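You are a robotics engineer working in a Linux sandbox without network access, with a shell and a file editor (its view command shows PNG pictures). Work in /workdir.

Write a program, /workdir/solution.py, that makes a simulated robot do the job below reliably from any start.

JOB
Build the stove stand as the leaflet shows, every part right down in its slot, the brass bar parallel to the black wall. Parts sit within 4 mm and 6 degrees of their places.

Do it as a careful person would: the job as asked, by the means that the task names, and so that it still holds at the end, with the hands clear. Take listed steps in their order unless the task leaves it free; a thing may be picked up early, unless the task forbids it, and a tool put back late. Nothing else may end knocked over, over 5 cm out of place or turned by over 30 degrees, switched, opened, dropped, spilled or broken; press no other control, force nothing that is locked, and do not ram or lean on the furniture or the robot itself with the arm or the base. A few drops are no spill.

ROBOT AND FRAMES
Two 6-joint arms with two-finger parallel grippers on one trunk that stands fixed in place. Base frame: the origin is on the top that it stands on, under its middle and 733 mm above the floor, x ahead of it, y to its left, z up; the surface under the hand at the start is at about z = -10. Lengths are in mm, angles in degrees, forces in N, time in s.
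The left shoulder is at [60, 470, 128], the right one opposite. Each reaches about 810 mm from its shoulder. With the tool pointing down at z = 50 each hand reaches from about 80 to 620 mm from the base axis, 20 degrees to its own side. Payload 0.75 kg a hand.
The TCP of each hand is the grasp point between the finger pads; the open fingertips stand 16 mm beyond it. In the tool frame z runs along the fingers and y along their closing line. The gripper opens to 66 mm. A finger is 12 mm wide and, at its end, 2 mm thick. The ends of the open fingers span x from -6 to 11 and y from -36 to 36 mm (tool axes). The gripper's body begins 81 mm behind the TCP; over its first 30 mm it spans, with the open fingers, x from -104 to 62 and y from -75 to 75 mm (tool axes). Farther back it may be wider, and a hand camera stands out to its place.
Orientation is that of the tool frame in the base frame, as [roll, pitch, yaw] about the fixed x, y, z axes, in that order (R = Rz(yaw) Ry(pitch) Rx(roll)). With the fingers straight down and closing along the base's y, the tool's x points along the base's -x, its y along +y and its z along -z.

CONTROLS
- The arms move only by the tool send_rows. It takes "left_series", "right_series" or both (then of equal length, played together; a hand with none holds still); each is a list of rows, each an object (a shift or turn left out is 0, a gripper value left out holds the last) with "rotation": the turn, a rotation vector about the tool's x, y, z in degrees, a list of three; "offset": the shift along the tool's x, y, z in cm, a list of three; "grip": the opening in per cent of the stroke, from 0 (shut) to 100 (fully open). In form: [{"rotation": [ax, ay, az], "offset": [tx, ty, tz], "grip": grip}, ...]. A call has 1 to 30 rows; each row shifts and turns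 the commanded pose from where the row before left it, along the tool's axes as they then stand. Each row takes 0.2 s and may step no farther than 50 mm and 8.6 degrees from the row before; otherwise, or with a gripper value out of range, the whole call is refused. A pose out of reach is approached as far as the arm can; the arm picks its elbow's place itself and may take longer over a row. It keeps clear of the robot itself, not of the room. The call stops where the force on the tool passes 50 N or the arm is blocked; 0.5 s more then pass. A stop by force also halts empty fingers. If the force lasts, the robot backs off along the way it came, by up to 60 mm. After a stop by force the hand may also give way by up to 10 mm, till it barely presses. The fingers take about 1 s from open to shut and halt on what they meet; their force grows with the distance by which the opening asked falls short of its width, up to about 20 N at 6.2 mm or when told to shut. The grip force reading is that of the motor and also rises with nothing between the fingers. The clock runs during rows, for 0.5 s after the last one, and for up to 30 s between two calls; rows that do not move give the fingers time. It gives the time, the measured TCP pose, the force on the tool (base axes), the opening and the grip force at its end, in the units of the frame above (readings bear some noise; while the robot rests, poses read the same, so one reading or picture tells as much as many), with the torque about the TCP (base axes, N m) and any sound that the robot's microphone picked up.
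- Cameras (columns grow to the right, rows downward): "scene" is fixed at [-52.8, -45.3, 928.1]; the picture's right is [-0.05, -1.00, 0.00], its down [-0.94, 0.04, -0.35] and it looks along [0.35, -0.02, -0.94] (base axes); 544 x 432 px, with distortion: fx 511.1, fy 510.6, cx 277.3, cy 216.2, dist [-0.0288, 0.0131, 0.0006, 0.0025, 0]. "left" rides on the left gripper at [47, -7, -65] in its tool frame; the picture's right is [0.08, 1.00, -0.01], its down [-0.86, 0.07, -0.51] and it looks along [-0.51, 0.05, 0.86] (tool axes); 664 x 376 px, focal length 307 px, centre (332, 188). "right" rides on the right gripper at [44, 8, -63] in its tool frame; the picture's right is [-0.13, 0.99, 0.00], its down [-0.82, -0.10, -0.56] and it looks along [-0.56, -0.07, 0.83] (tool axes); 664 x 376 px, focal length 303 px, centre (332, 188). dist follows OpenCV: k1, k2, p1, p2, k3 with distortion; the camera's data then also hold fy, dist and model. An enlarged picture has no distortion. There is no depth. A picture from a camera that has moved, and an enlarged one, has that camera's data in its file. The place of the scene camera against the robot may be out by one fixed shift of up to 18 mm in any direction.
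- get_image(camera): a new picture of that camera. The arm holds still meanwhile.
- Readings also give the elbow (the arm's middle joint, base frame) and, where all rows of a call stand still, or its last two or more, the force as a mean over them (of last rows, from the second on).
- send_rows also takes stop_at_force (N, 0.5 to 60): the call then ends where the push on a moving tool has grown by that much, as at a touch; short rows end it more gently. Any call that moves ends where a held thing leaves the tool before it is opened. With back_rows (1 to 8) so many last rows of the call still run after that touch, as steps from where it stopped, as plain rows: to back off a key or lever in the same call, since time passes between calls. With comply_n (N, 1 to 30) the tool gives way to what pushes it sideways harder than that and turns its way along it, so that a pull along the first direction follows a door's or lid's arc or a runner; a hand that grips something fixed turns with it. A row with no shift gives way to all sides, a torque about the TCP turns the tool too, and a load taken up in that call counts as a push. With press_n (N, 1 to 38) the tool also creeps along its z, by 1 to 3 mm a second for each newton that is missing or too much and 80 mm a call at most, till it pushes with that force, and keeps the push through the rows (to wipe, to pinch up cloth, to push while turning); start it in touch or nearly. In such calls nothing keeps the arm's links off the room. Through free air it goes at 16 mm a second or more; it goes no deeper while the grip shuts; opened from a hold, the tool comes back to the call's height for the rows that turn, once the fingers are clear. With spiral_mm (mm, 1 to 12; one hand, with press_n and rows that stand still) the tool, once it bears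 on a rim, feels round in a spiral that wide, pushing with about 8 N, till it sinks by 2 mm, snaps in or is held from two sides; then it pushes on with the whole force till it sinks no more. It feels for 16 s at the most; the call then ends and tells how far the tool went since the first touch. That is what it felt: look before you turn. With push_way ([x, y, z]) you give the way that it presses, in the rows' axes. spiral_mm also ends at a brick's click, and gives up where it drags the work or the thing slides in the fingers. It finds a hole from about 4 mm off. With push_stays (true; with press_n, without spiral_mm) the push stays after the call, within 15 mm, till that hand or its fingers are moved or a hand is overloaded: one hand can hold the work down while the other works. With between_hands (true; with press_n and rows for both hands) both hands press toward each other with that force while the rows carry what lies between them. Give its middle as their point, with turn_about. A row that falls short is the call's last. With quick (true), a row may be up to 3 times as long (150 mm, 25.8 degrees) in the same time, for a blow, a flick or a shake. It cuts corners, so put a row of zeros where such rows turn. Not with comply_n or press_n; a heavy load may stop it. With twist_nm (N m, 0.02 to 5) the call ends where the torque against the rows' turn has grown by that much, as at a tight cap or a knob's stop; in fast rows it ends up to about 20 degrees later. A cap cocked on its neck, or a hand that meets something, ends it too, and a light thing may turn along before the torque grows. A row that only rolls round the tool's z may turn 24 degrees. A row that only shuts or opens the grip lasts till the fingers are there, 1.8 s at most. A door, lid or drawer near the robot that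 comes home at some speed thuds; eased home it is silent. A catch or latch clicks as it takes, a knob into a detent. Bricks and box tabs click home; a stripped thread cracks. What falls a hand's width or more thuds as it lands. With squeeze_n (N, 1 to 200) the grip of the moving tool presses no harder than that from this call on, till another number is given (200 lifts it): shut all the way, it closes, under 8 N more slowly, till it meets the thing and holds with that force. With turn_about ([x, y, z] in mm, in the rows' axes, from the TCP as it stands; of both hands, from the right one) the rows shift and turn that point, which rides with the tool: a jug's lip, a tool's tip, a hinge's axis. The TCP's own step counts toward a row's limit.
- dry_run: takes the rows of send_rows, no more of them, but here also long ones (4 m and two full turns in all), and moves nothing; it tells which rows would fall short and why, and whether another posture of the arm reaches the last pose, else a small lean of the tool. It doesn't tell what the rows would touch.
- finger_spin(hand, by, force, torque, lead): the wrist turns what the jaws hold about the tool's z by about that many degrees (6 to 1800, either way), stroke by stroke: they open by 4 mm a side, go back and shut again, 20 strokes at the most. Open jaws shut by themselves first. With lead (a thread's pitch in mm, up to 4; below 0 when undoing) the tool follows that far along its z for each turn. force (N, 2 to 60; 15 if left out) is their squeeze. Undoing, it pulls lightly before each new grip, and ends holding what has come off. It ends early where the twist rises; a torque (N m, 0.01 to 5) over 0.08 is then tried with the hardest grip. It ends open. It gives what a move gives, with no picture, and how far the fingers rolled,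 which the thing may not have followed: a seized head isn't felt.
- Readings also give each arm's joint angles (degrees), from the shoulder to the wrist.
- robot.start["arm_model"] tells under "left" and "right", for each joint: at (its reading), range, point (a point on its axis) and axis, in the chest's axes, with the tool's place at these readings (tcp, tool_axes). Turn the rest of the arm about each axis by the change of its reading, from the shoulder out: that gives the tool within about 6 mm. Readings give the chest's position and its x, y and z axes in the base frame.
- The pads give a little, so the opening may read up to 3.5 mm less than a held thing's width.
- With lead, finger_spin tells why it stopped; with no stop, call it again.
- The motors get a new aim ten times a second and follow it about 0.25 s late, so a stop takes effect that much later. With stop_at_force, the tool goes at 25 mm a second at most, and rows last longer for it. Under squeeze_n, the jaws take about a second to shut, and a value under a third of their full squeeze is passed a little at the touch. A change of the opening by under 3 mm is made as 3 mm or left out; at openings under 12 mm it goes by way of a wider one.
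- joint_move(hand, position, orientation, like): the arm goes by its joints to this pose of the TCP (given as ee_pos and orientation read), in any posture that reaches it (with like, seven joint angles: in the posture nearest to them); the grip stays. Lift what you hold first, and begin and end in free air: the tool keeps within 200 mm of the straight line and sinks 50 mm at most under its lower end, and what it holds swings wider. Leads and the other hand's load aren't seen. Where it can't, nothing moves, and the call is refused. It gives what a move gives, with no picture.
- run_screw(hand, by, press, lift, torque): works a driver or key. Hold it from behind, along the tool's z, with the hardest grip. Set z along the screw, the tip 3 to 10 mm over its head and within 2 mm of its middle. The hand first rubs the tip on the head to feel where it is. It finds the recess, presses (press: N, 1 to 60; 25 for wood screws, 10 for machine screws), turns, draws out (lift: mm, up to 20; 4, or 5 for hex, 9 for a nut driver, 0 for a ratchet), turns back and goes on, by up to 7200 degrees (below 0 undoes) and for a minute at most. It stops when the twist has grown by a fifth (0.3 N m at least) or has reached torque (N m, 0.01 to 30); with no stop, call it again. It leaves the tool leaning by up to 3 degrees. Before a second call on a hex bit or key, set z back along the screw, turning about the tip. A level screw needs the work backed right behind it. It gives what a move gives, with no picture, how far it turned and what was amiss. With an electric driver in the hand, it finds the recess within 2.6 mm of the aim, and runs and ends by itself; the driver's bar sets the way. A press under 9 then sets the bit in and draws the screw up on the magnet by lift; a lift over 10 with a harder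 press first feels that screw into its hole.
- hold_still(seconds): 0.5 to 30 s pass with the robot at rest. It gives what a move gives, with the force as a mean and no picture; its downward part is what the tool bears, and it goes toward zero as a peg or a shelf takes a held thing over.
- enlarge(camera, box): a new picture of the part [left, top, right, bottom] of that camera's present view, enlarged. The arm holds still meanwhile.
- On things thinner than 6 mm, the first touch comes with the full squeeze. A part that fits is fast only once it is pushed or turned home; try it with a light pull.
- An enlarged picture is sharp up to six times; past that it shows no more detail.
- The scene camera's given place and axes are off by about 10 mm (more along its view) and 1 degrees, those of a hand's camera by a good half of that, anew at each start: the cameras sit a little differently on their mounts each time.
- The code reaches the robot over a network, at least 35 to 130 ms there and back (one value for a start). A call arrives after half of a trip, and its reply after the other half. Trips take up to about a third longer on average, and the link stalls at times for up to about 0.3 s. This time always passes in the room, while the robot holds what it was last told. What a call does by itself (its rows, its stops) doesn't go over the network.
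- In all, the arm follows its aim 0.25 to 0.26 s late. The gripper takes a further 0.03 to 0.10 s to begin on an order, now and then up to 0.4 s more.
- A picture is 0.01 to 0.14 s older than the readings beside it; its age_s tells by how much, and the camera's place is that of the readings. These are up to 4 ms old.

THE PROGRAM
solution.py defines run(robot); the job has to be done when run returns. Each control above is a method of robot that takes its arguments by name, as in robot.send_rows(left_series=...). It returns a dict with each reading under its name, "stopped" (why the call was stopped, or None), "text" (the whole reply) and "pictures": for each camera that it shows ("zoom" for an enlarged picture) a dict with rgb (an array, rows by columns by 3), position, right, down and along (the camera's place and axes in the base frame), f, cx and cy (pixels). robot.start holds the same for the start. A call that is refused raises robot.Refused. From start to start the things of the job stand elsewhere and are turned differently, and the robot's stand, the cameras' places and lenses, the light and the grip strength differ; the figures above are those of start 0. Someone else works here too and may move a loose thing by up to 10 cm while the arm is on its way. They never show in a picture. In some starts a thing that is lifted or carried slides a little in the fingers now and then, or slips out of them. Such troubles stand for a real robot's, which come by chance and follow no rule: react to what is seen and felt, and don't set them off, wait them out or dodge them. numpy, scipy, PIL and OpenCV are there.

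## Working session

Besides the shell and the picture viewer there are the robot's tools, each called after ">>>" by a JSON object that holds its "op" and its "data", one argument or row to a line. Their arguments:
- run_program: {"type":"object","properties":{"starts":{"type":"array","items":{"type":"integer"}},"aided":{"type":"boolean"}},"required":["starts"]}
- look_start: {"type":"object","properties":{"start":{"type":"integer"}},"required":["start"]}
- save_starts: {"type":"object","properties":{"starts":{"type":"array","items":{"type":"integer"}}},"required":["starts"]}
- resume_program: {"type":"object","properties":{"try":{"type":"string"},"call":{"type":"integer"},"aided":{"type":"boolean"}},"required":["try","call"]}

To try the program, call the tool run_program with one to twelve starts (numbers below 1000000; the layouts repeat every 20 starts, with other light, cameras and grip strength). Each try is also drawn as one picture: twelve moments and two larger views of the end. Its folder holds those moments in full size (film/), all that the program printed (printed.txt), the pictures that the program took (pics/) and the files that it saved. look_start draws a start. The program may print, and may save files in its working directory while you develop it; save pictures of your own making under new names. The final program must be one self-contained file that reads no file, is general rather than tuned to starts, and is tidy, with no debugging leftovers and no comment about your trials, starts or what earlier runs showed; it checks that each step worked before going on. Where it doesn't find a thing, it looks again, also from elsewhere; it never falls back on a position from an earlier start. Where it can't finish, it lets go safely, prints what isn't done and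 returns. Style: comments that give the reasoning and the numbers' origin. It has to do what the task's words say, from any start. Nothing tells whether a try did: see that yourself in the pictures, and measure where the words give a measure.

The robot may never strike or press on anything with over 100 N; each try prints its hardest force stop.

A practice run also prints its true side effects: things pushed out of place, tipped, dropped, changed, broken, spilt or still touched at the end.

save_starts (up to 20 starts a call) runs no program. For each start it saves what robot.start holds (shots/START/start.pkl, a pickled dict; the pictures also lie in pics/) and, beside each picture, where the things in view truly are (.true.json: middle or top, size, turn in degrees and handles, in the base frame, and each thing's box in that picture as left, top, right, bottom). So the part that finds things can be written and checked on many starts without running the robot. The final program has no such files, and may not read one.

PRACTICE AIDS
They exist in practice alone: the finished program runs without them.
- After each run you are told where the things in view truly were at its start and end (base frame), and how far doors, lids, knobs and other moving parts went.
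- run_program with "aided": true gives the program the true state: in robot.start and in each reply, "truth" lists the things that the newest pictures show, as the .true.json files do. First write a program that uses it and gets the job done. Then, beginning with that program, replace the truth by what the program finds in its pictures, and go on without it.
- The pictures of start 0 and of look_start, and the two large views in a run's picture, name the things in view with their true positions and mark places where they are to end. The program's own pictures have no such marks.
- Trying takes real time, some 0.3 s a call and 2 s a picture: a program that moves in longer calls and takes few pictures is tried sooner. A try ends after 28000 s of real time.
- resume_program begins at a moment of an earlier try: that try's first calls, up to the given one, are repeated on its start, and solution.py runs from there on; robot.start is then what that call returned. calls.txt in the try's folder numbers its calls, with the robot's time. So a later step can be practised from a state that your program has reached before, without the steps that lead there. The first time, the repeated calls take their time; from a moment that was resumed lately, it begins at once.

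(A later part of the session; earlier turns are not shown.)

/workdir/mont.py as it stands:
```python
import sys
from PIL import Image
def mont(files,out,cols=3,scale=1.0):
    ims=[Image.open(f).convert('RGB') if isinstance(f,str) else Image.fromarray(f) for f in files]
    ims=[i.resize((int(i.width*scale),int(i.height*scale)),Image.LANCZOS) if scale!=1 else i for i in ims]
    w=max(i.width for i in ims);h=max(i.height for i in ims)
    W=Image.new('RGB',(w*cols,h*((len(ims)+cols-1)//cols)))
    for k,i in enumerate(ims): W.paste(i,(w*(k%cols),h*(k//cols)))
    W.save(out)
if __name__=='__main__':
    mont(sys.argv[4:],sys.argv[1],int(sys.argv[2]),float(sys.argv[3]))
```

```bash
cd /workdir && for s in 41 42 44 47 51 52 54 55 56 57; do echo "== $s"; grep -E "TRUTHMOVE|REPLY| cal " runs/019_start$s/log.txt | cut -c1-260; done
```

```text
== 41
[64] cal [ 0.77 -1.63 -0.61  0.    0.    0.58] 99.5
[109] TRUTHMOVE priming dish [224. 107.   0.   0.] [222. 102.  19.   2.] 131.0
[110] REPLY None ['left hand out of reach, approached as far as the arm can: row 18 (row 18: the arm would meet the other arm; short by 5.0 mm and 1.0 degrees)']
[112] REPLY None ['left hand out of reach, approached as far as the arm can: row 2 (row 2: the arm would meet the other arm; short by 4.0 mm and 1.0 degrees)']
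== 42
[64] cal [-3.53 -0.95  1.26  0.    0.    0.73] 99.04
[73] TRUTHMOVE priming dish [510. 212.   5.   1.] [508. 213.  28.   1.] -125.0
[117] TRUTHMOVE cast foot [269.  11.   8.   0.] [267.   0.   8.   0.] 5.0
[117] TRUTHMOVE priming dish [270.  12.  23.   0.] [268.   1.  23.   0.] -173.0
[118] TRUTHMOVE cast foot [267.   0.   8.   0.] [266.  -9.   8.   0.] 5.0
[118] TRUTHMOVE priming dish [268.   1.  23.   0.] [267.  -8.  23.   0.] -173.0
== 44
[64] cal [1.72 1.32 1.97 0.   0.   0.13] 99.28
[74] TRUTHMOVE priming dish [429.  12.  -1.   0.] [427.  14.  18.   2.] -4.0
[87] TRUTHMOVE priming dish [233.   3.  25.   0.] [233.   2.  16.   0.] 92.0
== 47
[64] cal [-1.43  2.25  1.    0.    0.    0.36] 99.31
[242] REPLY stopped in row 1 (right hand): the force on the tool passed its limit at 67 N (the readings are from after the stop); the commanded pose is now the measured one ['stops so far: 1, the hardest at 67 N', 'stopped in row 1 (right hand): the force on t
[402] TRUTHMOVE port wall [ 74. -79.  -1.  90.] [ 59. -92.  -1.  90.] -80.0
== 51
[64] cal [-3.3   2.05  2.76  0.    0.   -0.28] 99.6
[75] TRUTHMOVE cast foot [439. -70.   3.   0.] [430. -67.   3.   0.] -117.0
[76] TRUTHMOVE cast foot [430. -67.   3.   0.] [422. -65.   3.   0.] -120.0
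[79] TRUTHMOVE cast foot [413. -62.   3.   0.] [405. -59.   3.   0.] -125.0
[130] TRUTHMOVE priming dish [397. -56.  17.   0.] [397. -55.  21.   8.] -3.0
[131] TRUTHMOVE priming dish [397. -55.  21.   8.] [396. -55.  17.   0.] -3.0
[145] TRUTHMOVE cast foot [395. -57.   3.   0.] [373. -48.   3.   0.] -129.0
[145] TRUTHMOVE priming dish [396. -55.  17.   0.] [374. -47.  17.   0.] -7.0
[145] TRUTHMOVE purple burner [396. -56.  29.   0.] [374. -48.  29.   0.] -40.0
[147] TRUTHMOVE cast foot [373. -48.   3.   0.] [358. -41.   3.   0.] -129.0
[147] TRUTHMOVE priming dish [374. -47.  17.   0.] [359. -40.  17.   0.] -7.0
[147] TRUTHMOVE purple burner [374. -48.  29.   0.] [359. -41.  29.   0.] -40.0
[149] TRUTHMOVE cast foot [358. -41.   3.   0.] [341. -28.   3.   0.] -127.0
[149] TRUTHMOVE priming dish [359. -40.  17.   0.] [342. -27.  17.   0.] -5.0
[149] TRUTHMOVE purple burner [359. -41.  29.   0.] [342. -27.  29.   0.] -38.0
[162] TRUTHMOVE cast foot [335. -33.   3.   0.] [325. -35.   3.   0.] -128.0
[162] TRUTHMOVE priming dish [336. -32.  17.   0.] [326. -34.  17.   0.] -6.0
[162] TRUTHMOVE purple burner [336. -33.  29.   0.] [326. -35.  29.   0.] -39.0
[163] TRUTHMOVE cast foot [325. -35.   3.   0.] [313. -36.   3.   0.] -127.0
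[163] TRUTHMOVE priming dish [326. -34.  17.   0.] [314. -35.  17.   0.] -5.0
[163] TRUTHMOVE purple burner [326. -35.  29.   0.] [315. -36.  29.   0.] -38.0
[164] TRUTHMOVE cast foot [313. -36.   3.   0.] [302. -35.   3.   0.] -126.0
[164] TRUTHMOVE priming dish [314. -35.  17.   0.] [303. -34.  17.   0.] -4.0
[164] TRUTHMOVE purple burner [315. -36.  29.   0.] [303. -35.  29.   0.] -37.0
[165] TRUTHMOVE cast foot [302. -35.   3.   0.] [292. -35.   3.   0.] -125.0
[165] TRUTHMOVE priming dish [303. -34.  17.   0.] [293. -34.  17.   0.] -3.0
[165] TRUTHMOVE purple burner [303. -35.  29.   0.] [293. -35.  29.   0.] -36.0
[166] TRUTHMOVE cast foot [292. -35.   3.   0.] [281. -35.   3.   0.] -125.0
[166] TRUTHMOVE priming dish [293. -34.  17.   0.] [282. -34.  17.   0.] -3.0
[166] TRUTHMOVE purple burner [293. -35.  29.   0.] [282. -35.  29.   0.] -36.0
[167] TRUTHMOVE cast foot [281. -35.   3.   0.] [270. -35.   3.   0.] -124.0
[167] TRUTHMOVE priming dish [282. -34.  17.   0.] [271. -34.  17.   0.] -2.0
[167] TRUTHMOVE purple burner [282. -35.  29.   0.] [271. -35.  29.   0.] -35.0
== 52
[64] cal [-0.06  7.51  0.96  0.    0.    0.35] 99.44
[82] TRUTHMOVE priming dish [239.   3.  27.   1.] [240.   2.  18.   1.] 162.0
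[195] REPLY stopped in row 6 (left hand): the held thing left the tool; the commanded pose is now the measured one ['stopped in row 6 (left hand): the held thing left the tool; the commanded pose is now the measured one']
== 54
[64] cal [-3.72 -1.81  0.35  0.    0.   -0.48] 99.27
[66] TRUTHMOVE priming dish [ 372. -136.    4.    0.] [ 373. -196.    4.    0.] 54.0
[138] TRUTHMOVE cast foot [170. -77.   8.   0.] [165. -70.   8.   0.] 69.0
[139] TRUTHMOVE cast foot [165. -70.   8.   0.] [160. -61.   8.   0.] 70.0
[140] TRUTHMOVE cast foot [160. -61.   8.   0.] [157. -53.   8.   0.] 71.0
== 55
[64] cal [ 0.56 -0.64  0.8   0.    0.   -0.33] 99.48
[74] TRUTHMOVE priming dish [500. -18.   8.   0.] [498. -21.  27.   2.] 1.0
[122] TRUTHMOVE cast foot [268.  67.  12.   0.] [264.  59.  12.   0.] 105.0
[122] TRUTHMOVE priming dish [268.  66.  26.   0.] [264.  59.  26.   0.] -7.0
[123] TRUTHMOVE priming dish [264.  59.  26.   0.] [260.  52.  26.   0.] -3.0
[125] TRUTHMOVE cast foot [259.  45.  12.   0.] [258.  35.  12.   0.] 112.0
[125] TRUTHMOVE priming dish [259.  46.  26.   0.] [258.  36.  26.   0.] -1.0
[126] TRUTHMOVE cast foot [258.  35.  12.   0.] [257.  26.  12.   0.] 113.0
[126] TRUTHMOVE priming dish [258.  36.  26.   0.] [257.  27.  26.   0.] 0.0
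[127] TRUTHMOVE cast foot [257.  26.  12.   0.] [256.  17.  12.   0.] 113.0
[127] TRUTHMOVE priming dish [257.  27.  26.   0.] [256.  18.  26.   0.] 1.0
== 56
[64] cal [2.12 4.55 3.08 0.   0.   0.59] 99.24
[66] TRUTHMOVE priming dish [365. 410.   6.   0.] [307. 448.   6.   0.] -5.0
[127] TRUTHMOVE cast foot [352. -14.  11.   0.] [345. -10.  11.   0.] 83.0
[165] TRUTHMOVE cast foot [338.  -7.  11.   0.] [332. -14.  11.   0.] 87.0
[381] REPLY stopped in row 18 (left hand): the arm was blocked (hand on the other arm); the commanded pose is now the measured one ['stops so far: 1', 'stopped in row 18 (left hand): the arm was blocked (hand on the other arm); the commanded pose is now the me
[383] REPLY stopped in row 8 (left hand): the arm was blocked (hand on the other arm); the commanded pose is now the measured one ['stops so far: 2', 'stopped in row 8 (left hand): the arm was blocked (hand on the other arm); the commanded pose is now the meas
== 57
[65] cal [ 4.01 -1.31  2.    0.    0.    0.89] 98.98
[67] TRUTHMOVE priming dish [231. 152.   2.   0.] [216. 245.   2.   0.] 112.0
[120] TRUTHMOVE cast foot [367. 121.   6.   0.] [360. 113.   6.   0.] -166.0
[120] TRUTHMOVE purple burner [367. 121.  29.   0.] [361. 114.  29.   0.] 105.0
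[121] TRUTHMOVE cast foot [360. 113.   6.   0.] [353. 106.   6.   0.] -166.0
[121] TRUTHMOVE purple burner [361. 114.  29.   0.] [354. 107.  29.   0.] 105.0
[122] TRUTHMOVE cast foot [353. 106.   6.   0.] [345. 100.   6.   0.] -165.0
[122] TRUTHMOVE purple burner [354. 107.  29.   0.] [348. 101.  29.   0.] 105.0
[123] TRUTHMOVE cast foot [345. 100.   6.   0.] [338.  92.   6.   0.] -165.0
[123] TRUTHMOVE purple burner [348. 101.  29.   0.] [341.  93.  29.   0.] 106.0
[124] TRUTHMOVE cast foot [338.  92.   6.   0.] [331.  87.   6.   0.] -165.0
[124] TRUTHMOVE purple burner [341.  93.  29.   0.] [334.  88.  29.   0.] 105.0
[125] TRUTHMOVE cast foot [331.  87.   6.   0.] [324.  81.   6.   0.] -165.0
[125] TRUTHMOVE purple burner [334.  88.  29.   0.] [327.  82.  29.   0.] 105.0
[138] TRUTHMOVE cast foot [317.  78.   6.   0.] [308.  78.   6.   0.] -160.0
[138] TRUTHMOVE purple burner [320.  80.  29.   0.] [311.  79.  29.   0.] 109.0
[139] TRUTHMOVE cast foot [308.  78.   6.   0.] [298.  78.   6.   0.] -158.0
[139] TRUTHMOVE purple burner [311.  79.  29.   0.] [301.  79.  29.   0.] 111.0
[140] TRUTHMOVE cast foot [298.  78.   6.   0.] [289.  78.   6.   0.] -156.0
[140] TRUTHMOVE purple burner [301.  79.  29.   0.] [292.  79.  29.   0.] 112.0
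[141] TRUTHMOVE cast foot [289.  78.   6.   0.] [279.  77.   6.   0.] -156.0
[141] TRUTHMOVE purple burner [292.  79.  29.   0.] [282.  77.  29.   0.] 113.0
[142] TRUTHMOVE cast foot [279.  77.   6.   0.] [270.  74.   6.   0.] -156.0
[142] TRUTHMOVE purple burner [282.  77.  29.   0.] [273.  75.  29.   0.] 113.0
[143] TRUTHMOVE cast foot [270.  74.   6.   0.] [261.  72.   6.   0.] -156.0
[143] TRUTHMOVE purple burner [273.  75.  29.   0.] [264.  72.  29.   0.] 114.0
[156] TRUTHMOVE cast foot [258.  69.   6.   0.] [251.  63.   6.   0.] -159.0
[156] TRUTHMOVE purple burner [261.  69.  29.   0.] [255.  63.  29.   0.] 111.0
[157] TRUTHMOVE cast foot [251.  63.   6.   0.] [245.  56.   6.   0.] -160.0
[157] TRUTHMOVE purple burner [255.  63.  29.   0.] [248.  57.  29.   0.] 110.0
[158] TRUTHMOVE cast foot [245.  56.   6.   0.] [238.  50.   6.   0.] -162.0
[158] TRUTHMOVE purple burner [248.  57.  29.   0.] [241.  50.  29.   0.] 108.0
[160] TRUTHMOVE cast foot [233.  45.   6.   0.] [226.  39.   6.   0.] -165.0
[160] TRUTHMOVE purple burner [236.  46.  29.   0.] [229.  40.  29.   0.] 106.0
[161] TRUTHMOVE cast foot [226.  39.   6.   0.] [218.  33.   6.   0.] -167.0
[161] TRUTHMOVE purple burner [229.  40.  29.   0.] [221.  34.  29.   0.] 104.0
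[174] TRUTHMOVE cast foot [212.  31.   6.   0.] [204.  27.   6.   0.] -163.0
[174] TRUTHMOVE purple burner [216.  32.  29.   0.] [207.  27.  29.   0.] 108.0
```

View /workdir/runs/019_start55/film.png

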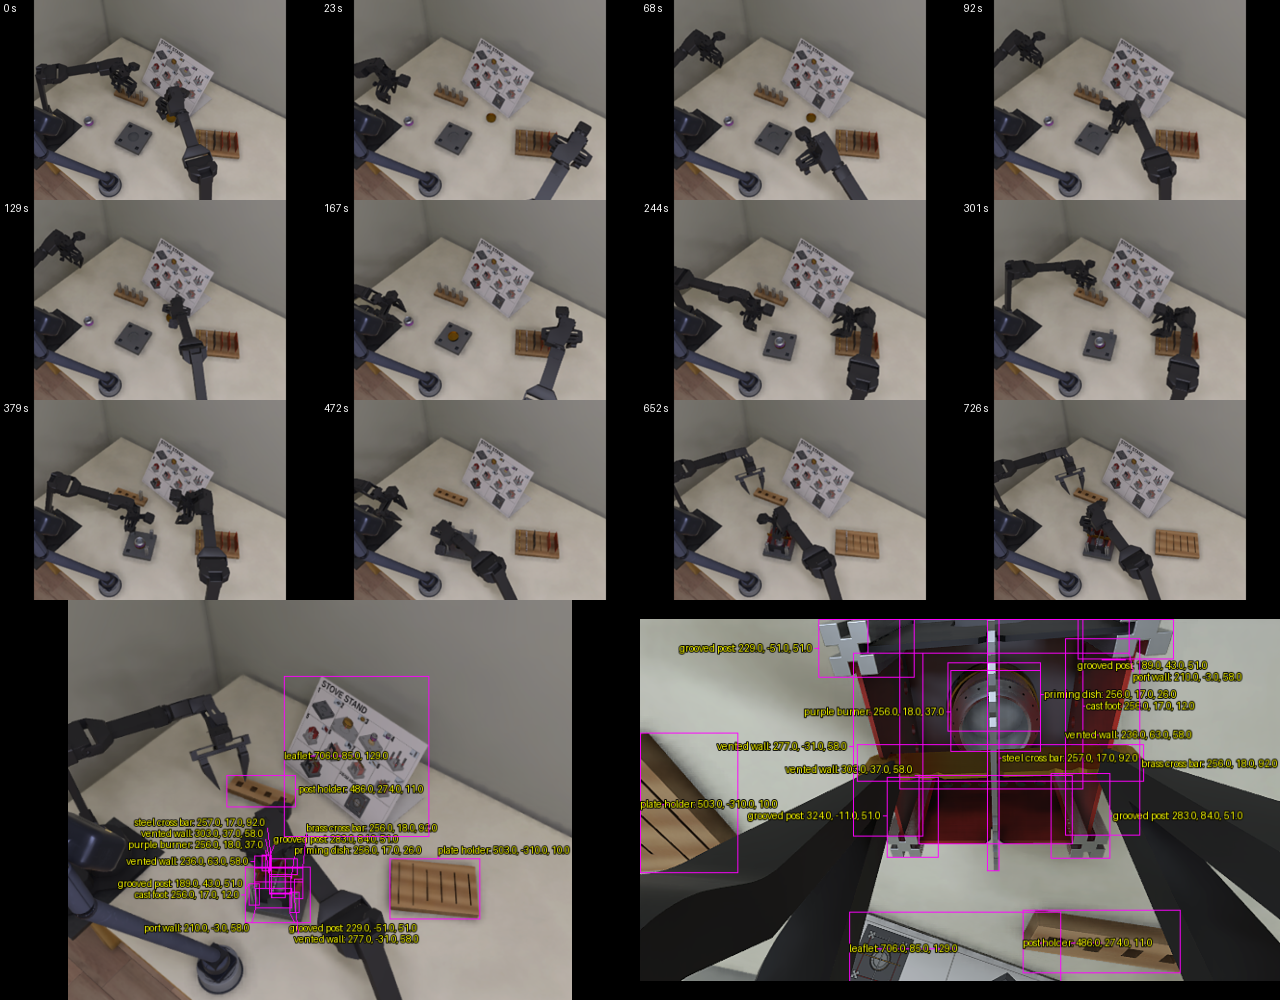

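```bash
cd /workdir && awk -F'[][]' '$2>=183 && $2<=215' runs/019_start52/log.txt | cut -c1-200; sed -n 186,198p runs/019_start52/calls.txt | cut -c1-200; echo; awk -F'[][]' '$2>=183 && $2<=245' runs/019_start47/log.txt | cut -c1-200
```

```text
[183] foot [ 0.24 -0.39  0.23 -0.04 -0.07 -0.01] sup 0.94 333 err [0.08 0.07 0.1  0.08 0.1  0.07]
[184] foot [-0.17  0.16  2.71  0.13 -0.13  0.1 ] sup 0.87 417 err [0.18 0.08 0.11 0.05 0.05 0.05]
[184] post [ 0.28 -0.01 -0.16 -0.02 -0.29 -0.25] sup 0.91 443 err [0.35 0.09 0.1  0.07 0.25 0.21]
[184] SEATED post [ 0.28 -0.01 -0.16 -0.02 -0.29 -0.25]
[184] CHECKPOINT post
[184] PLAN post left 0.03 0.0
[184] watch 1.97 1.97
[185] travel left 2 21.89
[188] post holder [-1.23  1.1  -0.61 -0.45 -0.36 -0.06] sup 0.9 140 err [0.1  0.16 0.39 0.09 0.08 0.07]
[189] post [ 0.2  -0.26 -0.01 -0.15 -0.16  0.24] sup 0.87 201 err [0.06 0.2  0.2  0.16 0.04 0.17]
[191] pre [ 0.16 -0.52 -0.81 -0.05 -0.15 -0.08] [ 0.05 -0.45  0.12 -0.04 -0.08  0.09]
[192] at [ 0.74 -0.4  -0.33 -0.01 -0.12 -0.17]
[193] shut [ 0.84 -0.39  0.36 -0.1  -0.01 -0.17] 16.2 16.71
[194] lifted [  1.91  -0.73 -33.33  -0.15   0.14  -0.19] 16.2
[194] watch 1.97 1.97
[194] travel left 2 15.0
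[195] REPLY stopped in row 6 (left hand): the held thing left the tool; the commanded pose is now the measured one ['stopped in row 6 (left hand): the held thing left the tool; the commanded pose is n
[199] foot [ 0.42  0.62 -0.01 -0.    0.08  0.19] sup 0.96 239 err [0.07 0.1  0.14 0.11 0.09 0.07]
[200] foot [-0.47 -0.4   2.76  0.14 -0.23 -0.11] sup 0.87 435 err [0.21 0.08 0.13 0.05 0.07 0.05]
[200] post [-2.99  1.11 -0.79 -4.45 -0.77 -0.38] sup 0.25 142 err [0.06 0.14 0.21 0.15 0.09 0.45]
[200] grip [-2.74  0.3  -0.42 -4.44 -0.66 -0.55]
[202]   align [1.14 0.05 0.14] 0.33 1.58
[203]   align [ 0.05 -0.07 -0.05] 0.93 0.12
[204] ENTRY post True [ 0.03 -0.08  4.92 -0.14  0.08 -0.05] [ 0.1   0.21 -6.89 -0.14  0.09 -0.07] [-0.2, -1.4, 2.3]
[205] down [  0.02   0.43 -21.61  -0.15   0.1   -0.01] 17.63 [0.3, -1.8, 2.4]
[209] foot [ 0.   -0.03 -0.17 -0.13  0.02 -0.11] sup 0.93 390 err [0.07 0.07 0.11 0.09 0.07 0.06]
[210] foot [-0.83 -0.5   2.99  0.31 -0.48 -0.05] sup 0.87 435 err [0.19 0.07 0.11 0.05 0.06 0.04]
[210] post [ 0.48  0.27  0.23 -1.37 -0.2  -0.95] sup 0.24 149 err [0.1  0.28 0.25 0.22 0.11 0.44]
[210] SEATED post [ 0.48  0.27  0.23 -1.37 -0.2  -0.95]
[210] CHECKPOINT red wall
[210] PLAN red wall right 0.26 8.0
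[210] watch 1.77 -inf
[210] travel left 2 20.88
[212] travel right 1 23.4
[215] plate holder [ 1.17  1.41 -1.66 -0.17  0.33  0.22] sup 0.81 227 err [0.06 0.08 0.08 0.09 0.05 0.04]
186 330.2 s send_rows
187 332.2 s send_rows
188 332.3 s enlarge
189 332.4 s enlarge
190 334.1 s send_rows
191 336.1 s send_rows
192 337.9 s send_rows
193 339.1 s send_rows
194 340.8 s send_rows
195 343.2 s send_rows
196 344.0 s joint_move
197 348.2 s send_rows
198 350.4 s send_rows

[185] foot [ 0.29  0.15 -0.29 -0.03 -0.04 -0.06] sup 0.9 157 err [0.08 0.09 0.19 0.13 0.1  0.07]
[186] foot [ 2.51  0.07 -0.22 -0.01 -0.11 -0.18] sup 0.88 423 err [0.19 0.11 0.15 0.05 0.06 0.04]
[186] post [-0.88 -0.73 -0.24 -0.35  0.22  0.99] sup 0.85 477 err [0.14 0.1  0.15 0.07 0.09 0.2 ]
[186] SEATED post [-0.88 -0.73 -0.24 -0.35  0.22  0.99]
[186] CHECKPOINT post
[186] PLAN post left 1.75 24.0
[186] watch 2.0 1.96
[187] travel left 3 21.99
[190] post holder [ 0.28 -0.75  0.28  0.28 -0.4   0.26] sup 0.94 163 err [0.16 0.08 0.35 0.08 0.11 0.06]
[191] post [ 0.25  0.73 -1.17  0.47  0.03 -0.1 ] sup 0.78 155 err [0.08 0.12 0.23 0.08 0.06 0.15]
[193] pre [ 0.64 -0.2   0.3   0.04  0.06  0.02] [-0.2  -0.58 -0.06 -0.05 -0.15 -0.1 ]
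[194] at [-0.19 -0.51 -0.02  0.13  0.03 -0.6 ]
[195] shut [-1.03  0.15  1.27 -0.   -0.17 -0.5 ] 18.9 19.31
[196] lifted [  6.9    1.67 -18.7   -0.68  -1.19  -0.27] 18.9
[196] watch 2.0 1.96
[196] travel left 4 2.26
[200] foot [ 0.25 -1.75 -0.08 -0.31 -0.23 -0.02] sup 0.95 197 err [0.09 0.11 0.16 0.1  0.09 0.08]
[201] foot [ 2.21  1.78 -0.04  0.24  0.15 -0.17] sup 0.84 422 err [0.21 0.12 0.17 0.06 0.07 0.04]
[201] post [ 2.65  0.4  -4.01  0.28  0.33  1.94] sup 0.68 429 err [0.07 0.11 0.28 0.08 0.06 0.24]
[201] grip [ 1.95 -0.02 -2.41  0.08  0.51  1.48]
[204]   align [-3.39 -3.07  0.1 ] 9.67 5.75
[205]   align [-2.17 -2.32  0.12] 9.02 3.8
[206]   align [5.71 0.95 0.34] 8.94 8.23
[207]   align [-1.6   0.41 -0.18] 7.46 2.09
[208]   align [-3.36  3.55 -0.8 ] -5.7 6.21
[209]   align [ 4.69  5.87 -0.39] -9.39 8.49
[210]   align [2.72 4.15 0.04] -10.74 5.18
[211]   align [3.34 3.47 0.23] -11.13 5.81
[212]   align [0.88 2.16 0.06] -11.18 2.68
[213]   align [0.78 1.22 0.08] -11.26 1.51
[214] ENTRY post True [ 1.05  0.98 -7.17  0.63  0.73  0.08] [ 1.23  0.83 -7.16  0.63  0.73  0.08] [0.3, -0.3, 3.0]
[215] down [ -2.43  -0.57 -20.52   0.39   1.11  -0.04] 20.38 [0.1, -1.5, 5.7]
[219] foot [ 0.12 -0.28  0.26 -0.1   0.06  0.03] sup 0.91 237 err [0.08 0.09 0.14 0.12 0.08 0.06]
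[220] foot [ 1.93  2.55 -0.37  0.43  0.1  -0.24] sup 0.83 417 err [0.2  0.12 0.17 0.06 0.06 0.03]
[220] post [-0.74 -2.03 -1.33 -2.25  0.2  -1.47] sup 0.24 114 err [0.27 0.18 0.51 0.12 0.18 0.35]
[220] SEATED post [-0.74 -2.03 -1.33 -2.25  0.2  -1.47]
[220] CHECKPOINT red wall
[220] PLAN red wall right 0.05 0.0
[220] watch 1.78 -inf
[220] travel left 1 20.07
[222] travel right 1 26.0
[225] plate holder [-0.62  1.11 -0.56 -0.23 -0.25 -0.28] sup 0.83 183 err [0.09 0.11 0.09 0.09 0.07 0.05]
[226] red wall [ 0.27  0.32  0.18 -0.02 -0.16  0.55] sup 0.7 135 err [0.55 0.16 0.5  0.13 0.43 0.05]
[228] pre [-1.43 -0.15 -0.56 -0.04 -0.19 -0.12] [-0.11 -0.34 -0.08 -0.21 -0.07 -0.05]
[229] at [-1.18 -1.2   0.3  -0.1  -0.17 -0.18]
[230] shut [-0.28 -1.12  1.81 -0.02  0.14 -0.28] 1.6 2.68
[231] lifted [  0.87  -0.99 -26.11   0.29   1.04  -0.23] 1.6
[231] watch 1.78 1.78
[231] travel right 3 12.04
[234] foot [ 0.41  1.19  0.08  0.12 -0.01 -0.08] sup 0.84 375 err [0.11 0.12 0.19 0.1  0.09 0.07]
[235] foot [ 1.72  0.25  0.65 -0.09  0.06  0.06] sup 0.65 224 err [0.09 0.26 0.29 0.12 0.09 0.08]
[235] red wall [ 0.56 -1.73 -7.37 -0.24 -0.19  0.28] sup 0.83 229 err [0.07 0.11 0.08 0.09 0.09 0.13]
[235] grip [ 0.44 -0.63 -5.56 -0.26 -0.33  0.  ]
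[235] post [ 0.54  0.37 -0.19  0.01 -0.44 -0.24] sup 0.91 322 err [0.1  0.21 0.24 0.22 0.09 0.28]
[235] post [-0.18 -0.31 -0.06 -0.31 -0.01  0.85] sup 0.19 75 err [0.2  0.21 0.29 0.16 0.18 0.49]
[235] tops [-56.29   2.12  -1.48] [56.51 -0.23 -0.44]
[236]   align [-0.12 -0.33  0.03] 0.15 0.55
[237] ENTRY wall True [-0.19 -0.3   4.15  0.19 -0.03  0.03] [-0.23 -0.09 -6.65  0.19 -0.03  0.09] [0.0, 1.3, 2.4]
[238] down [  4.03   5.61 -60.     2.25  -1.32   0.1 ] 79.37 [0.0, -0.4, 30.5]
[239] down [  5.88  11.17 -68.08   3.93  -2.04  -0.82] 79.37 [-1.1, -5.5, 40.6]
[240] down [  7.31  11.11 -75.83   4.42  -2.27  -1.06] 79.37 [-3.6, -13.4, 41.8]
[241] down [  8.45  11.22 -83.12   4.53  -2.3   -1.63] 79.37 [-2.7, -12.3, 41.2]
[242] REPLY stopped in row 1 (right hand): the force on the tool passed its limit at 67 N (the readings are from after the stop); the commanded pose is now the measured one ['stops so far: 1, the hard
[245] foot [-0.3  -0.38 -0.34  0.04  0.11  0.02] sup 0.78 274 err [0.1  0.08 0.12 0.07 0.11 0.05]
```

```bash
cd /workdir && for s in 41 42 44 47 51 52 54 55 56 57; do echo "== $s $(grep ENTRY runs/019_start$s/log.txt | awk '{printf "%s%s ", substr($3,1,3), ($4=="True"?"+":"-")}')"; done; awk -F'[][]' '$2>=172 && $2<=215' runs/019_start51/log.txt | cut -c1-170
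```

```text
== 41 
== 42 dis+ bur+ pos+ pos+ pos+ pos+ wal+ wal+ wal+ wal+ bar+ bar+ 
== 44 dis+ bur+ pos+ pos+ pos+ pos+ wal+ wal+ wal+ wal+ bar+ bar+ 
== 47 dis+ bur+ pos+ pos+ pos+ pos+ wal+ wal+ wal+ wal+ bar+ bar+ 
== 51 dis+ bur+ pos- pos- pos- pos- pos- pos- pos- pos- 
== 52 dis+ bur+ pos+ pos+ pos+ pos+ wal+ wal+ wal+ wal+ bar+ bar+ 
== 54 dis+ bur+ pos+ pos+ pos+ pos+ wal+ wal+ wal+ wal+ bar+ bar- bar- bar- bar- bar- bar+ 
== 55 dis+ bur+ pos+ pos+ pos+ pos+ wal+ wal+ wal+ wal+ bar+ bar- bar- bar- bar- bar+ 
== 56 dis+ bur+ pos+ pos- pos+ pos+ pos+ wal+ wal+ wal+ wal+ 
== 57 dis+ bur+ pos+ pos+ pos+ pos+ wal+ wal+ wal+ wal+ bar+ bar+ 
[172] foot [ 29.51 -16.21   0.13   0.08   0.12   9.31] sup 0.33 122 err [0.24 0.17 0.36 0.2  0.18 0.13]
[172] stretch -3.18 -3.18
[172] PLAN post left 1.18 24.0
[172] watch 2.0 -inf
[172] travel right 1 30
[174] travel left 1 19.36
[177] post holder [ 0.07  1.38 -0.52  0.13 -0.05 -0.07] sup 0.94 263 err [0.08 0.09 0.08 0.06 0.06 0.05]
[178] post [ 1.07 -0.28  0.69  0.   -0.38  0.76] sup 0.96 182 err [0.39 0.08 0.17 0.06 0.28 0.22]
[180] pre [ 0.18 -0.15 -1.16  0.39 -0.02 -0.17] [-0.23 -0.43 -0.01 -0.1  -0.08 -0.47]
[181] at [ 0.86 -0.39 -0.06  0.19 -0.03 -0.3 ]
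[182] shut [ 0.79 -0.22  0.09  0.15 -0.03 -0.4 ] 17.2 17.93
[183] lifted [ -5.94  -0.07 -19.92   0.07   1.67  -0.21] 17.2
[183] watch 2.0 2.0
[183] travel left 3 5.37
[186] foot [ 0.18  0.96 -0.06  0.03 -0.05  0.63] sup 0.3 33 err [0.27 0.35 0.52 0.23 0.26 0.25]
[187] foot [ 1.12 -1.94  0.76  0.16 -0.16 -0.12] sup 0.27 82 err [0.29 0.57 0.37 0.13 0.13 0.15]
[187] post [-0.45  0.25 -0.75 -0.06  0.41 -0.82] sup 0.93 526 err [0.16 0.05 0.06 0.05 0.13 0.18]
[187] grip [-1.1  -0.37 -0.36 -0.36  0.38 -1.12]
[188]   align [0.13 0.27 0.15] -0.46 0.42
[189] ENTRY post False [ 0.13 -0.27  3.55  0.07  0.03  0.15] [-3.31  0.92  0.89  0.39  1.02 -0.01] [0.6, -5.0, 13.0]
[191] foot [-0.95 -1.39  0.28  0.   -0.01 -0.45] sup 0.26 27 err [0.31 0.43 0.59 0.23 0.27 0.23]
[192] foot [ 1.34 -2.61 -0.58 -0.06  0.06 -1.15] sup 0.25 74 err [0.27 0.63 0.4  0.14 0.14 0.14]
[192] post [-3.03 -0.59 -1.03  0.15  0.08  2.69] sup 0.72 407 err [0.16 0.06 0.07 0.06 0.14 0.22]
[192] grip [-4.14 -0.91 -1.36 -0.2   0.47  1.57]
[193]   align [-0.09  1.48  0.07] -1.82 1.74
[194]   align [1.36 0.67 0.06] -0.84 2.13
[195]   align [-0.26  0.02  0.27] -0.5 0.33
[196] ENTRY post False [ 0.18  0.19  3.55 -0.06  0.35  0.26] [-3.6   1.66 -0.35  0.29  1.23  0.1 ] [1.4, -4.8, 11.8]
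[198] foot [-0.77 -0.36  0.06 -0.01  0.03 -0.58] sup 0.21 23 err [0.28 0.47 0.62 0.23 0.27 0.27]
[199] foot [ 1.8  -1.27 -0.23 -0.03  0.17  0.49] sup 0.25 73 err [0.27 0.56 0.36 0.13 0.13 0.15]
[199] post [ 2.7   0.75  0.92  0.1  -0.22 -3.25] sup 0.84 477 err [0.19 0.05 0.08 0.05 0.17 0.2 ]
[199] grip [-1.45 -0.08 -0.46 -0.11  0.25 -1.68]
[200]   align [0.27 1.44 0.28] -0.49 1.63
[201]   align [0.78 0.29 0.12] -2.18 1.16
[202]   align [-0.73  0.37  0.07] -1.04 1.06
[203]   align [-0.63  0.01 -0.29] -0.93 0.76
[204] ENTRY post False [ 0.4   0.49  3.07  0.44 -0.06 -0.29] [-3.47  1.81  0.31  0.65  0.84 -0.52] [1.1, -4.0, 12.3]
[206] foot [-0.23  3.44  0.61  0.04  0.05 -0.25] sup 0.23 23 err [0.39 0.43 0.59 0.24 0.25 0.27]
[207] foot [ 2.31 -4.29 -0.73  0.02  0.01 -0.02] sup 0.26 77 err [0.27 0.56 0.37 0.14 0.13 0.14]
[207] post [-2.24 -0.7  -0.73 -0.11  0.07  2.19] sup 0.76 430 err [0.19 0.06 0.07 0.06 0.15 0.24]
[207] grip [-3.71 -0.71 -1.18 -0.21  0.32  0.51]
[208]   align [-0.15  1.47  0.25] -0.65 1.79
[209]   align [ 0.05  0.1  -0.05] -0.83 0.15
[210] ENTRY post False [ 0.06 -0.1   3.23 -0.25  0.39 -0.05] [-3.95  1.75  1.21 -0.    1.28 -0.19] [1.6, -3.5, 11.3]
[212] foot [-0.8  -0.32 -0.89 -0.09  0.01 -0.59] sup 0.29 32 err [0.26 0.42 0.61 0.25 0.27 0.23]
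[213] foot [ 2.72 -4.66 -0.23  0.09  0.06  0.28] sup 0.25 72 err [0.27 0.59 0.38 0.13 0.14 0.15]
[213] post [ 1.83 -0.11  0.77  0.14 -0.94  3.19] sup 0.74 419 err [0.19 0.06 0.09 0.06 0.14 0.23]
[213] grip [-1.87 -0.8  -0.42 -0.06 -0.61  3.7 ]
[215]   align [-0.94  0.26  0.08] -0.73 1.11
```

```bash
cd /workdir && grep -A70 "CHECKPOINT steel" runs/019_start55/log.txt | grep -vE "foot " | cut -c1-170; grep -E "SEATED|ENTRY bar" runs/019_start55/log.txt | tail -12 | cut -c1-170;  grep -E "ENTRY bar|SEATED.*bar" runs/019_start5[427]/log.txt runs/019_start4[24]/log.txt | cut -c10-190; ls runs/019_start47/ov | sed -n '/^020/,/^022/p'; ls runs/019_start47/film
```

```text
[368] CHECKPOINT steel bar
[368] PLAN steel bar right 0.04 0.0
[368] watch 1.95 1.89
[369] travel right 2 29.81
[372] plate holder [ 0.24 -0.73  0.93 -0.25  0.26 -0.03] sup 1.0 124 err [0.05 0.39 0.12 0.23 0.06 0.09]
[373] steel bar [ 0.41  0.1   0.98  0.22 -0.14  0.05] sup 1.0 170 err [0.98 0.21 0.74 0.59 0.47 0.05]
[375] pre [-0.85  0.51 -1.28 -0.02 -0.29 -0.08] [-0.17 -0.49  0.16 -0.23  0.01 -0.08]
[376] at [-0.65 -0.15  1.23  0.05 -0.29 -0.05]
[377] shut [ 0.84 -0.52  2.95  0.06  0.3  -0.17] 1.3 2.45
[378] lifted [  0.28   0.27 -22.66   0.08   1.3   -0.31] 1.3
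[378] watch 1.95 1.89
[378] travel right 2 5.36
[382] steel bar [-0.84 -0.19 -1.98 -1.39 -0.13  0.11] sup 0.9 256 err [0.21 0.12 0.1  0.21 0.14 0.15]
[382] grip [-1.83 -0.69  1.06 -1.45  0.18 -0.05]
[384]   align [-0.77  0.07  0.  ] -1.09 0.68
[385] ENTRY bar False [ 0.68 -0.38  2.85 -0.39 -0.22  0.  ] [-0.79 -3.25 -1.69 -0.8   0.19  0.15] [0.8, 1.9, 11.6]
[388] steel bar [ 0.12  0.12 -0.37  0.39 -0.   -0.02] sup 0.89 266 err [0.2  0.12 0.1  0.23 0.13 0.14]
[388] grip [-1.71 -0.58  0.69 -1.06  0.17 -0.07]
[389]   align [ 0.87  0.09 -0.3 ] -0.67 0.84
[390]   align [-0.31 -0.95  0.1 ] -0.67 0.67
[391] ENTRY bar False [0.67 0.74 3.36 0.29 0.13 0.09] [-0.   -2.38 -1.88 -0.12  0.54  0.53] [0.4, 3.5, 13.6]
[394] steel bar [-0.03 -0.01 -0.32  0.11  0.16  0.05] sup 0.86 264 err [0.19 0.12 0.09 0.23 0.13 0.13]
[394] grip [-1.74 -0.59  0.36 -0.94  0.33 -0.02]
[396]   align [0.52 1.76 0.24] 4.65 1.19
[397]   align [-0.83 -2.18 -0.1 ] -1.26 1.63
[398]   align [ 0.06 -0.59  0.22] -0.76 0.5
[399] ENTRY bar False [0.18 0.56 3.31 0.33 0.26 0.22] [ 0.01 -2.55 -1.76 -0.28  0.86  0.53] [1.3, 5.5, 13.1]
[402] steel bar [ 0.03 -0.05  0.08 -0.25  0.01 -0.01] sup 0.9 270 err [0.2  0.12 0.1  0.22 0.13 0.14]
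[402] grip [-1.71 -0.65  0.44 -1.19  0.35 -0.03]
[404]   align [ 0.28 -0.19  0.25] -2.33 0.32
[405] ENTRY bar False [-0.18  0.25  1.54 -0.28 -0.41  0.26] [ 0.3  -2.18 -2.   -0.68 -0.01  0.39] [1.0, 5.5, 12.1]
[408] steel bar [-0.07  0.08 -0.31  0.42  0.03  0.06] sup 0.86 262 err [0.2  0.13 0.1  0.26 0.13 0.14]
[408] grip [-1.78 -0.57  0.13 -0.77  0.38  0.03]
[409]   align [-0.21  0.08  0.22] -1.94 0.26
[410] ENTRY bar True [ 0.16 -0.19  2.06 -0.03  0.    0.22] [-0.04 -0.52 -6.47  0.07 -0.09  0.26] [0.5, 0.3, 1.2]
[411] down [ -0.09  -0.33 -12.04  -0.02   0.01   0.2 ] 11.78 [1.5, 3.9, 11.2]
[416] steel bar [-0.43 -0.26 -0.42  0.46 -0.11  0.57] sup 0.95 415 err [0.11 0.05 0.07 0.16 0.11 0.04]
[416] SEATED steel bar [-0.43 -0.26 -0.42  0.46 -0.11  0.57]
[267] SEATED red wall [ 1.66 -0.1  -0.16  0.1  -0.32  0.7 ]
[297] SEATED red wall [ 2.18  0.05 -0.28  0.02 -0.12  0.75]
[323] SEATED red wall [ 0.02  0.13  0.56 -0.09  0.23  0.34]
[346] SEATED black wall [-0.7   0.08  0.77 -0.05  0.16 -0.14]
[362] ENTRY bar True [-0.21  0.73  3.5   0.27 -0.48 -0.16] [ 0.44  0.12 -6.8   0.18 -0.49 -0.15] [0.7, 1.2, 1.4]
[368] SEATED brass bar [-0.04  0.84 -0.22 -0.39  0.21 -0.06]
[385] ENTRY bar False [ 0.68 -0.38  2.85 -0.39 -0.22  0.  ] [-0.79 -3.25 -1.69 -0.8   0.19  0.15] [0.8, 1.9, 11.6]
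[391] ENTRY bar False [0.67 0.74 3.36 0.29 0.13 0.09] [-0.   -2.38 -1.88 -0.12  0.54  0.53] [0.4, 3.5, 13.6]
[399] ENTRY bar False [0.18 0.56 3.31 0.33 0.26 0.22] [ 0.01 -2.55 -1.76 -0.28  0.86  0.53] [1.3, 5.5, 13.1]
[405] ENTRY bar False [-0.18  0.25  1.54 -0.28 -0.41  0.26] [ 0.3  -2.18 -2.   -0.68 -0.01  0.39] [1.0, 5.5, 12.1]
[410] ENTRY bar True [ 0.16 -0.19  2.06 -0.03  0.    0.22] [-0.04 -0.52 -6.47  0.07 -0.09  0.26] [0.5, 0.3, 1.2]
[416] SEATED steel bar [-0.43 -0.26 -0.42  0.46 -0.11  0.57]
start52/log.txt:[337] ENTRY bar True [ 0.38  0.77  3.38 -0.81  0.22 -0.09] [ 0.56  1.01 -6.91 -0.74  0.22  0.14] [0.3, 1.1, 1.9]
start52/log.txt:[343] SEATED brass bar [-0.03  1.62  0.06  0.42  0.01  0.17]
start52/log.txt:[370] ENTRY bar True [ 0.13  0.41 -2.74  0.28 -0.52 -0.09] [-0.22  0.31 -5.32  0.37 -0.52 -0.17] [0.7, 1.6, 2.3]
start52/log.txt:[376] SEATED steel bar [ 1.9  -0.9  -0.09 -0.84  0.32  0.05]
start54/log.txt:[366] ENTRY bar True [ 0.74 -0.52  2.15 -0.46  0.    0.19] [ 0.72  0.09 -5.65 -0.25  0.02  0.13] [0.9, 1.2, 1.8]
start54/log.txt:[372] SEATED brass bar [ 0.51  1.08  0.14  0.46  0.01 -0.04]
start54/log.txt:[392] ENTRY bar False [ 0.2  -1.08  1.35  0.01 -0.17 -0.18] [-2.31 -0.98 -1.21 -0.03  0.33 -0.04] [-0.6, 2.3, 15.2]
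start54/log.txt:[398] ENTRY bar False [ 0.14  0.57  3.35 -0.18 -0.16  0.01] [-1.88  0.   -2.11 -0.22  0.44  0.06] [0.7, 3.2, 12.8]
start54/log.txt:[403] ENTRY bar False [-0.    0.15  3.04 -0.13  0.1  -0.11] [-1.5  -0.1  -2.11 -0.18  0.7   0.03] [0.6, 1.1, 15.2]
start54/log.txt:[409] ENTRY bar False [-0.63  0.44  2.55 -0.11  0.21  0.07] [-1.27  0.38 -2.13 -0.25  0.61  0.11] [0.8, 0.3, 13.8]
start54/log.txt:[414] ENTRY bar False [ 0.46 -1.1   2.24 -0.01 -0.15  0.08] [-1.7  -0.96 -2.01 -0.06  0.45  0.22] [0.7, 3.3, 14.5]
start54/log.txt:[420] ENTRY bar True [-0.23 -0.95  3.07  0.18  0.07 -0.27] [-0.57 -0.58 -7.36  0.16  0.16 -0.12] [-0.4, 0.5, 1.6]
start54/log.txt:[426] SEATED steel bar [-1.   -1.29 -0.07  0.52  0.11 -0.14]
start57/log.txt:[388] ENTRY bar True [ 0.19 -0.02  4.08  0.44 -0.38  0.15] [ 0.24  0.23 -7.23  0.53 -0.38  0.12] [0.2, 0.5, 2.2]
start57/log.txt:[394] SEATED brass bar [-0.01  0.88  0.43 -0.21  0.02  0.29]
start57/log.txt:[410] ENTRY bar True [ 0.2   0.89  3.91  0.04 -0.11 -0.38] [-0.14  0.67 -7.8   0.04 -0.11 -0.31] [0.9, 0.3, 1.6]
start57/log.txt:[416] SEATED steel bar [-0.58 -0.76  0.14 -0.33 -0.08 -0.03]
start42/log.txt:[341] ENTRY bar True [-0.16 -0.52  2.9  -0.42  0.01 -0.01] [ 0.3  -0.57 -6.19 -0.33 -0.    0.06] [-1.3, 0.4, 1.6]
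start42/log.txt:[347] SEATED brass bar [-0.01 -0.68 -0.25  0.18  0.16  0.26]
start42/log.txt:[363] ENTRY bar True [-0.49 -0.77  2.87 -0.05  0.17  0.13] [-0.24  0.35 -7.54  0.04  0.15  0.11] [0.7, 0.7, 2.3]
start42/log.txt:[369] SEATED steel bar [-0.62 -0.48 -0.28 -0.52  0.17  0.58]
start44/log.txt:[335] ENTRY bar True [-0.33  1.08  3.18  0.35 -0.32  0.07] [-0.53  1.35 -7.43  0.34 -0.32  0.11] [0.6, 0.4, 1.8]
start44/log.txt:[341] SEATED brass bar [-0.4   1.24 -0.06  0.05  0.    0.43]
start44/log.txt:[359] ENTRY bar True [-0.11  0.58  3.6   0.4   0.15 -0.15] [-0.67  0.28 -6.51  0.41  0.13  0.08] [0.7, 1.0, 2.7]
start44/log.txt:[365] SEATED steel bar [-0.54  0.86 -0.11 -0.25  0.18  0.43]
0200_foot0.png
0201_foot0.png
0201_post0.png
0201_post1.png
0219_foot0.png
0220_foot0.png
00_0s.png
01_27s.png
02_61s.png
03_102s.png
04_133s.png
05_170s.png
06_220s.png
07_273s.png
08_342s.png
09_473s.png
10_584s.png
11_724s.png
```

```bash
cd /workdir && sed -n '202,216p' runs/019_start47/calls.txt | tr '\n' ';'; python3 mont.py /tmp/m.png 2 1 runs/019_start47/ov/0200_foot0.png runs/019_start47/ov/0201_post1.png runs/019_start47/ov/0220_foot0.png runs/019_start47/film/08_342s.png runs/019_start41/film/11*.png runs/019_start56/film/11*.png
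```

```text
202 361.1 s send_rows;203 363.3 s send_rows;204 365.5 s send_rows;205 367.6 s send_rows;206 369.8 s send_rows;207 371.9 s send_rows;208 374.1 s send_rows;209 376.2 s send_rows;210 378.4 s send_rows;211 380.5 s send_rows;212 382.7 s send_rows;213 384.8 s send_rows;214 385.8 s send_rows;215 386.9 s send_rows;216 388.1 s send_rows;
```

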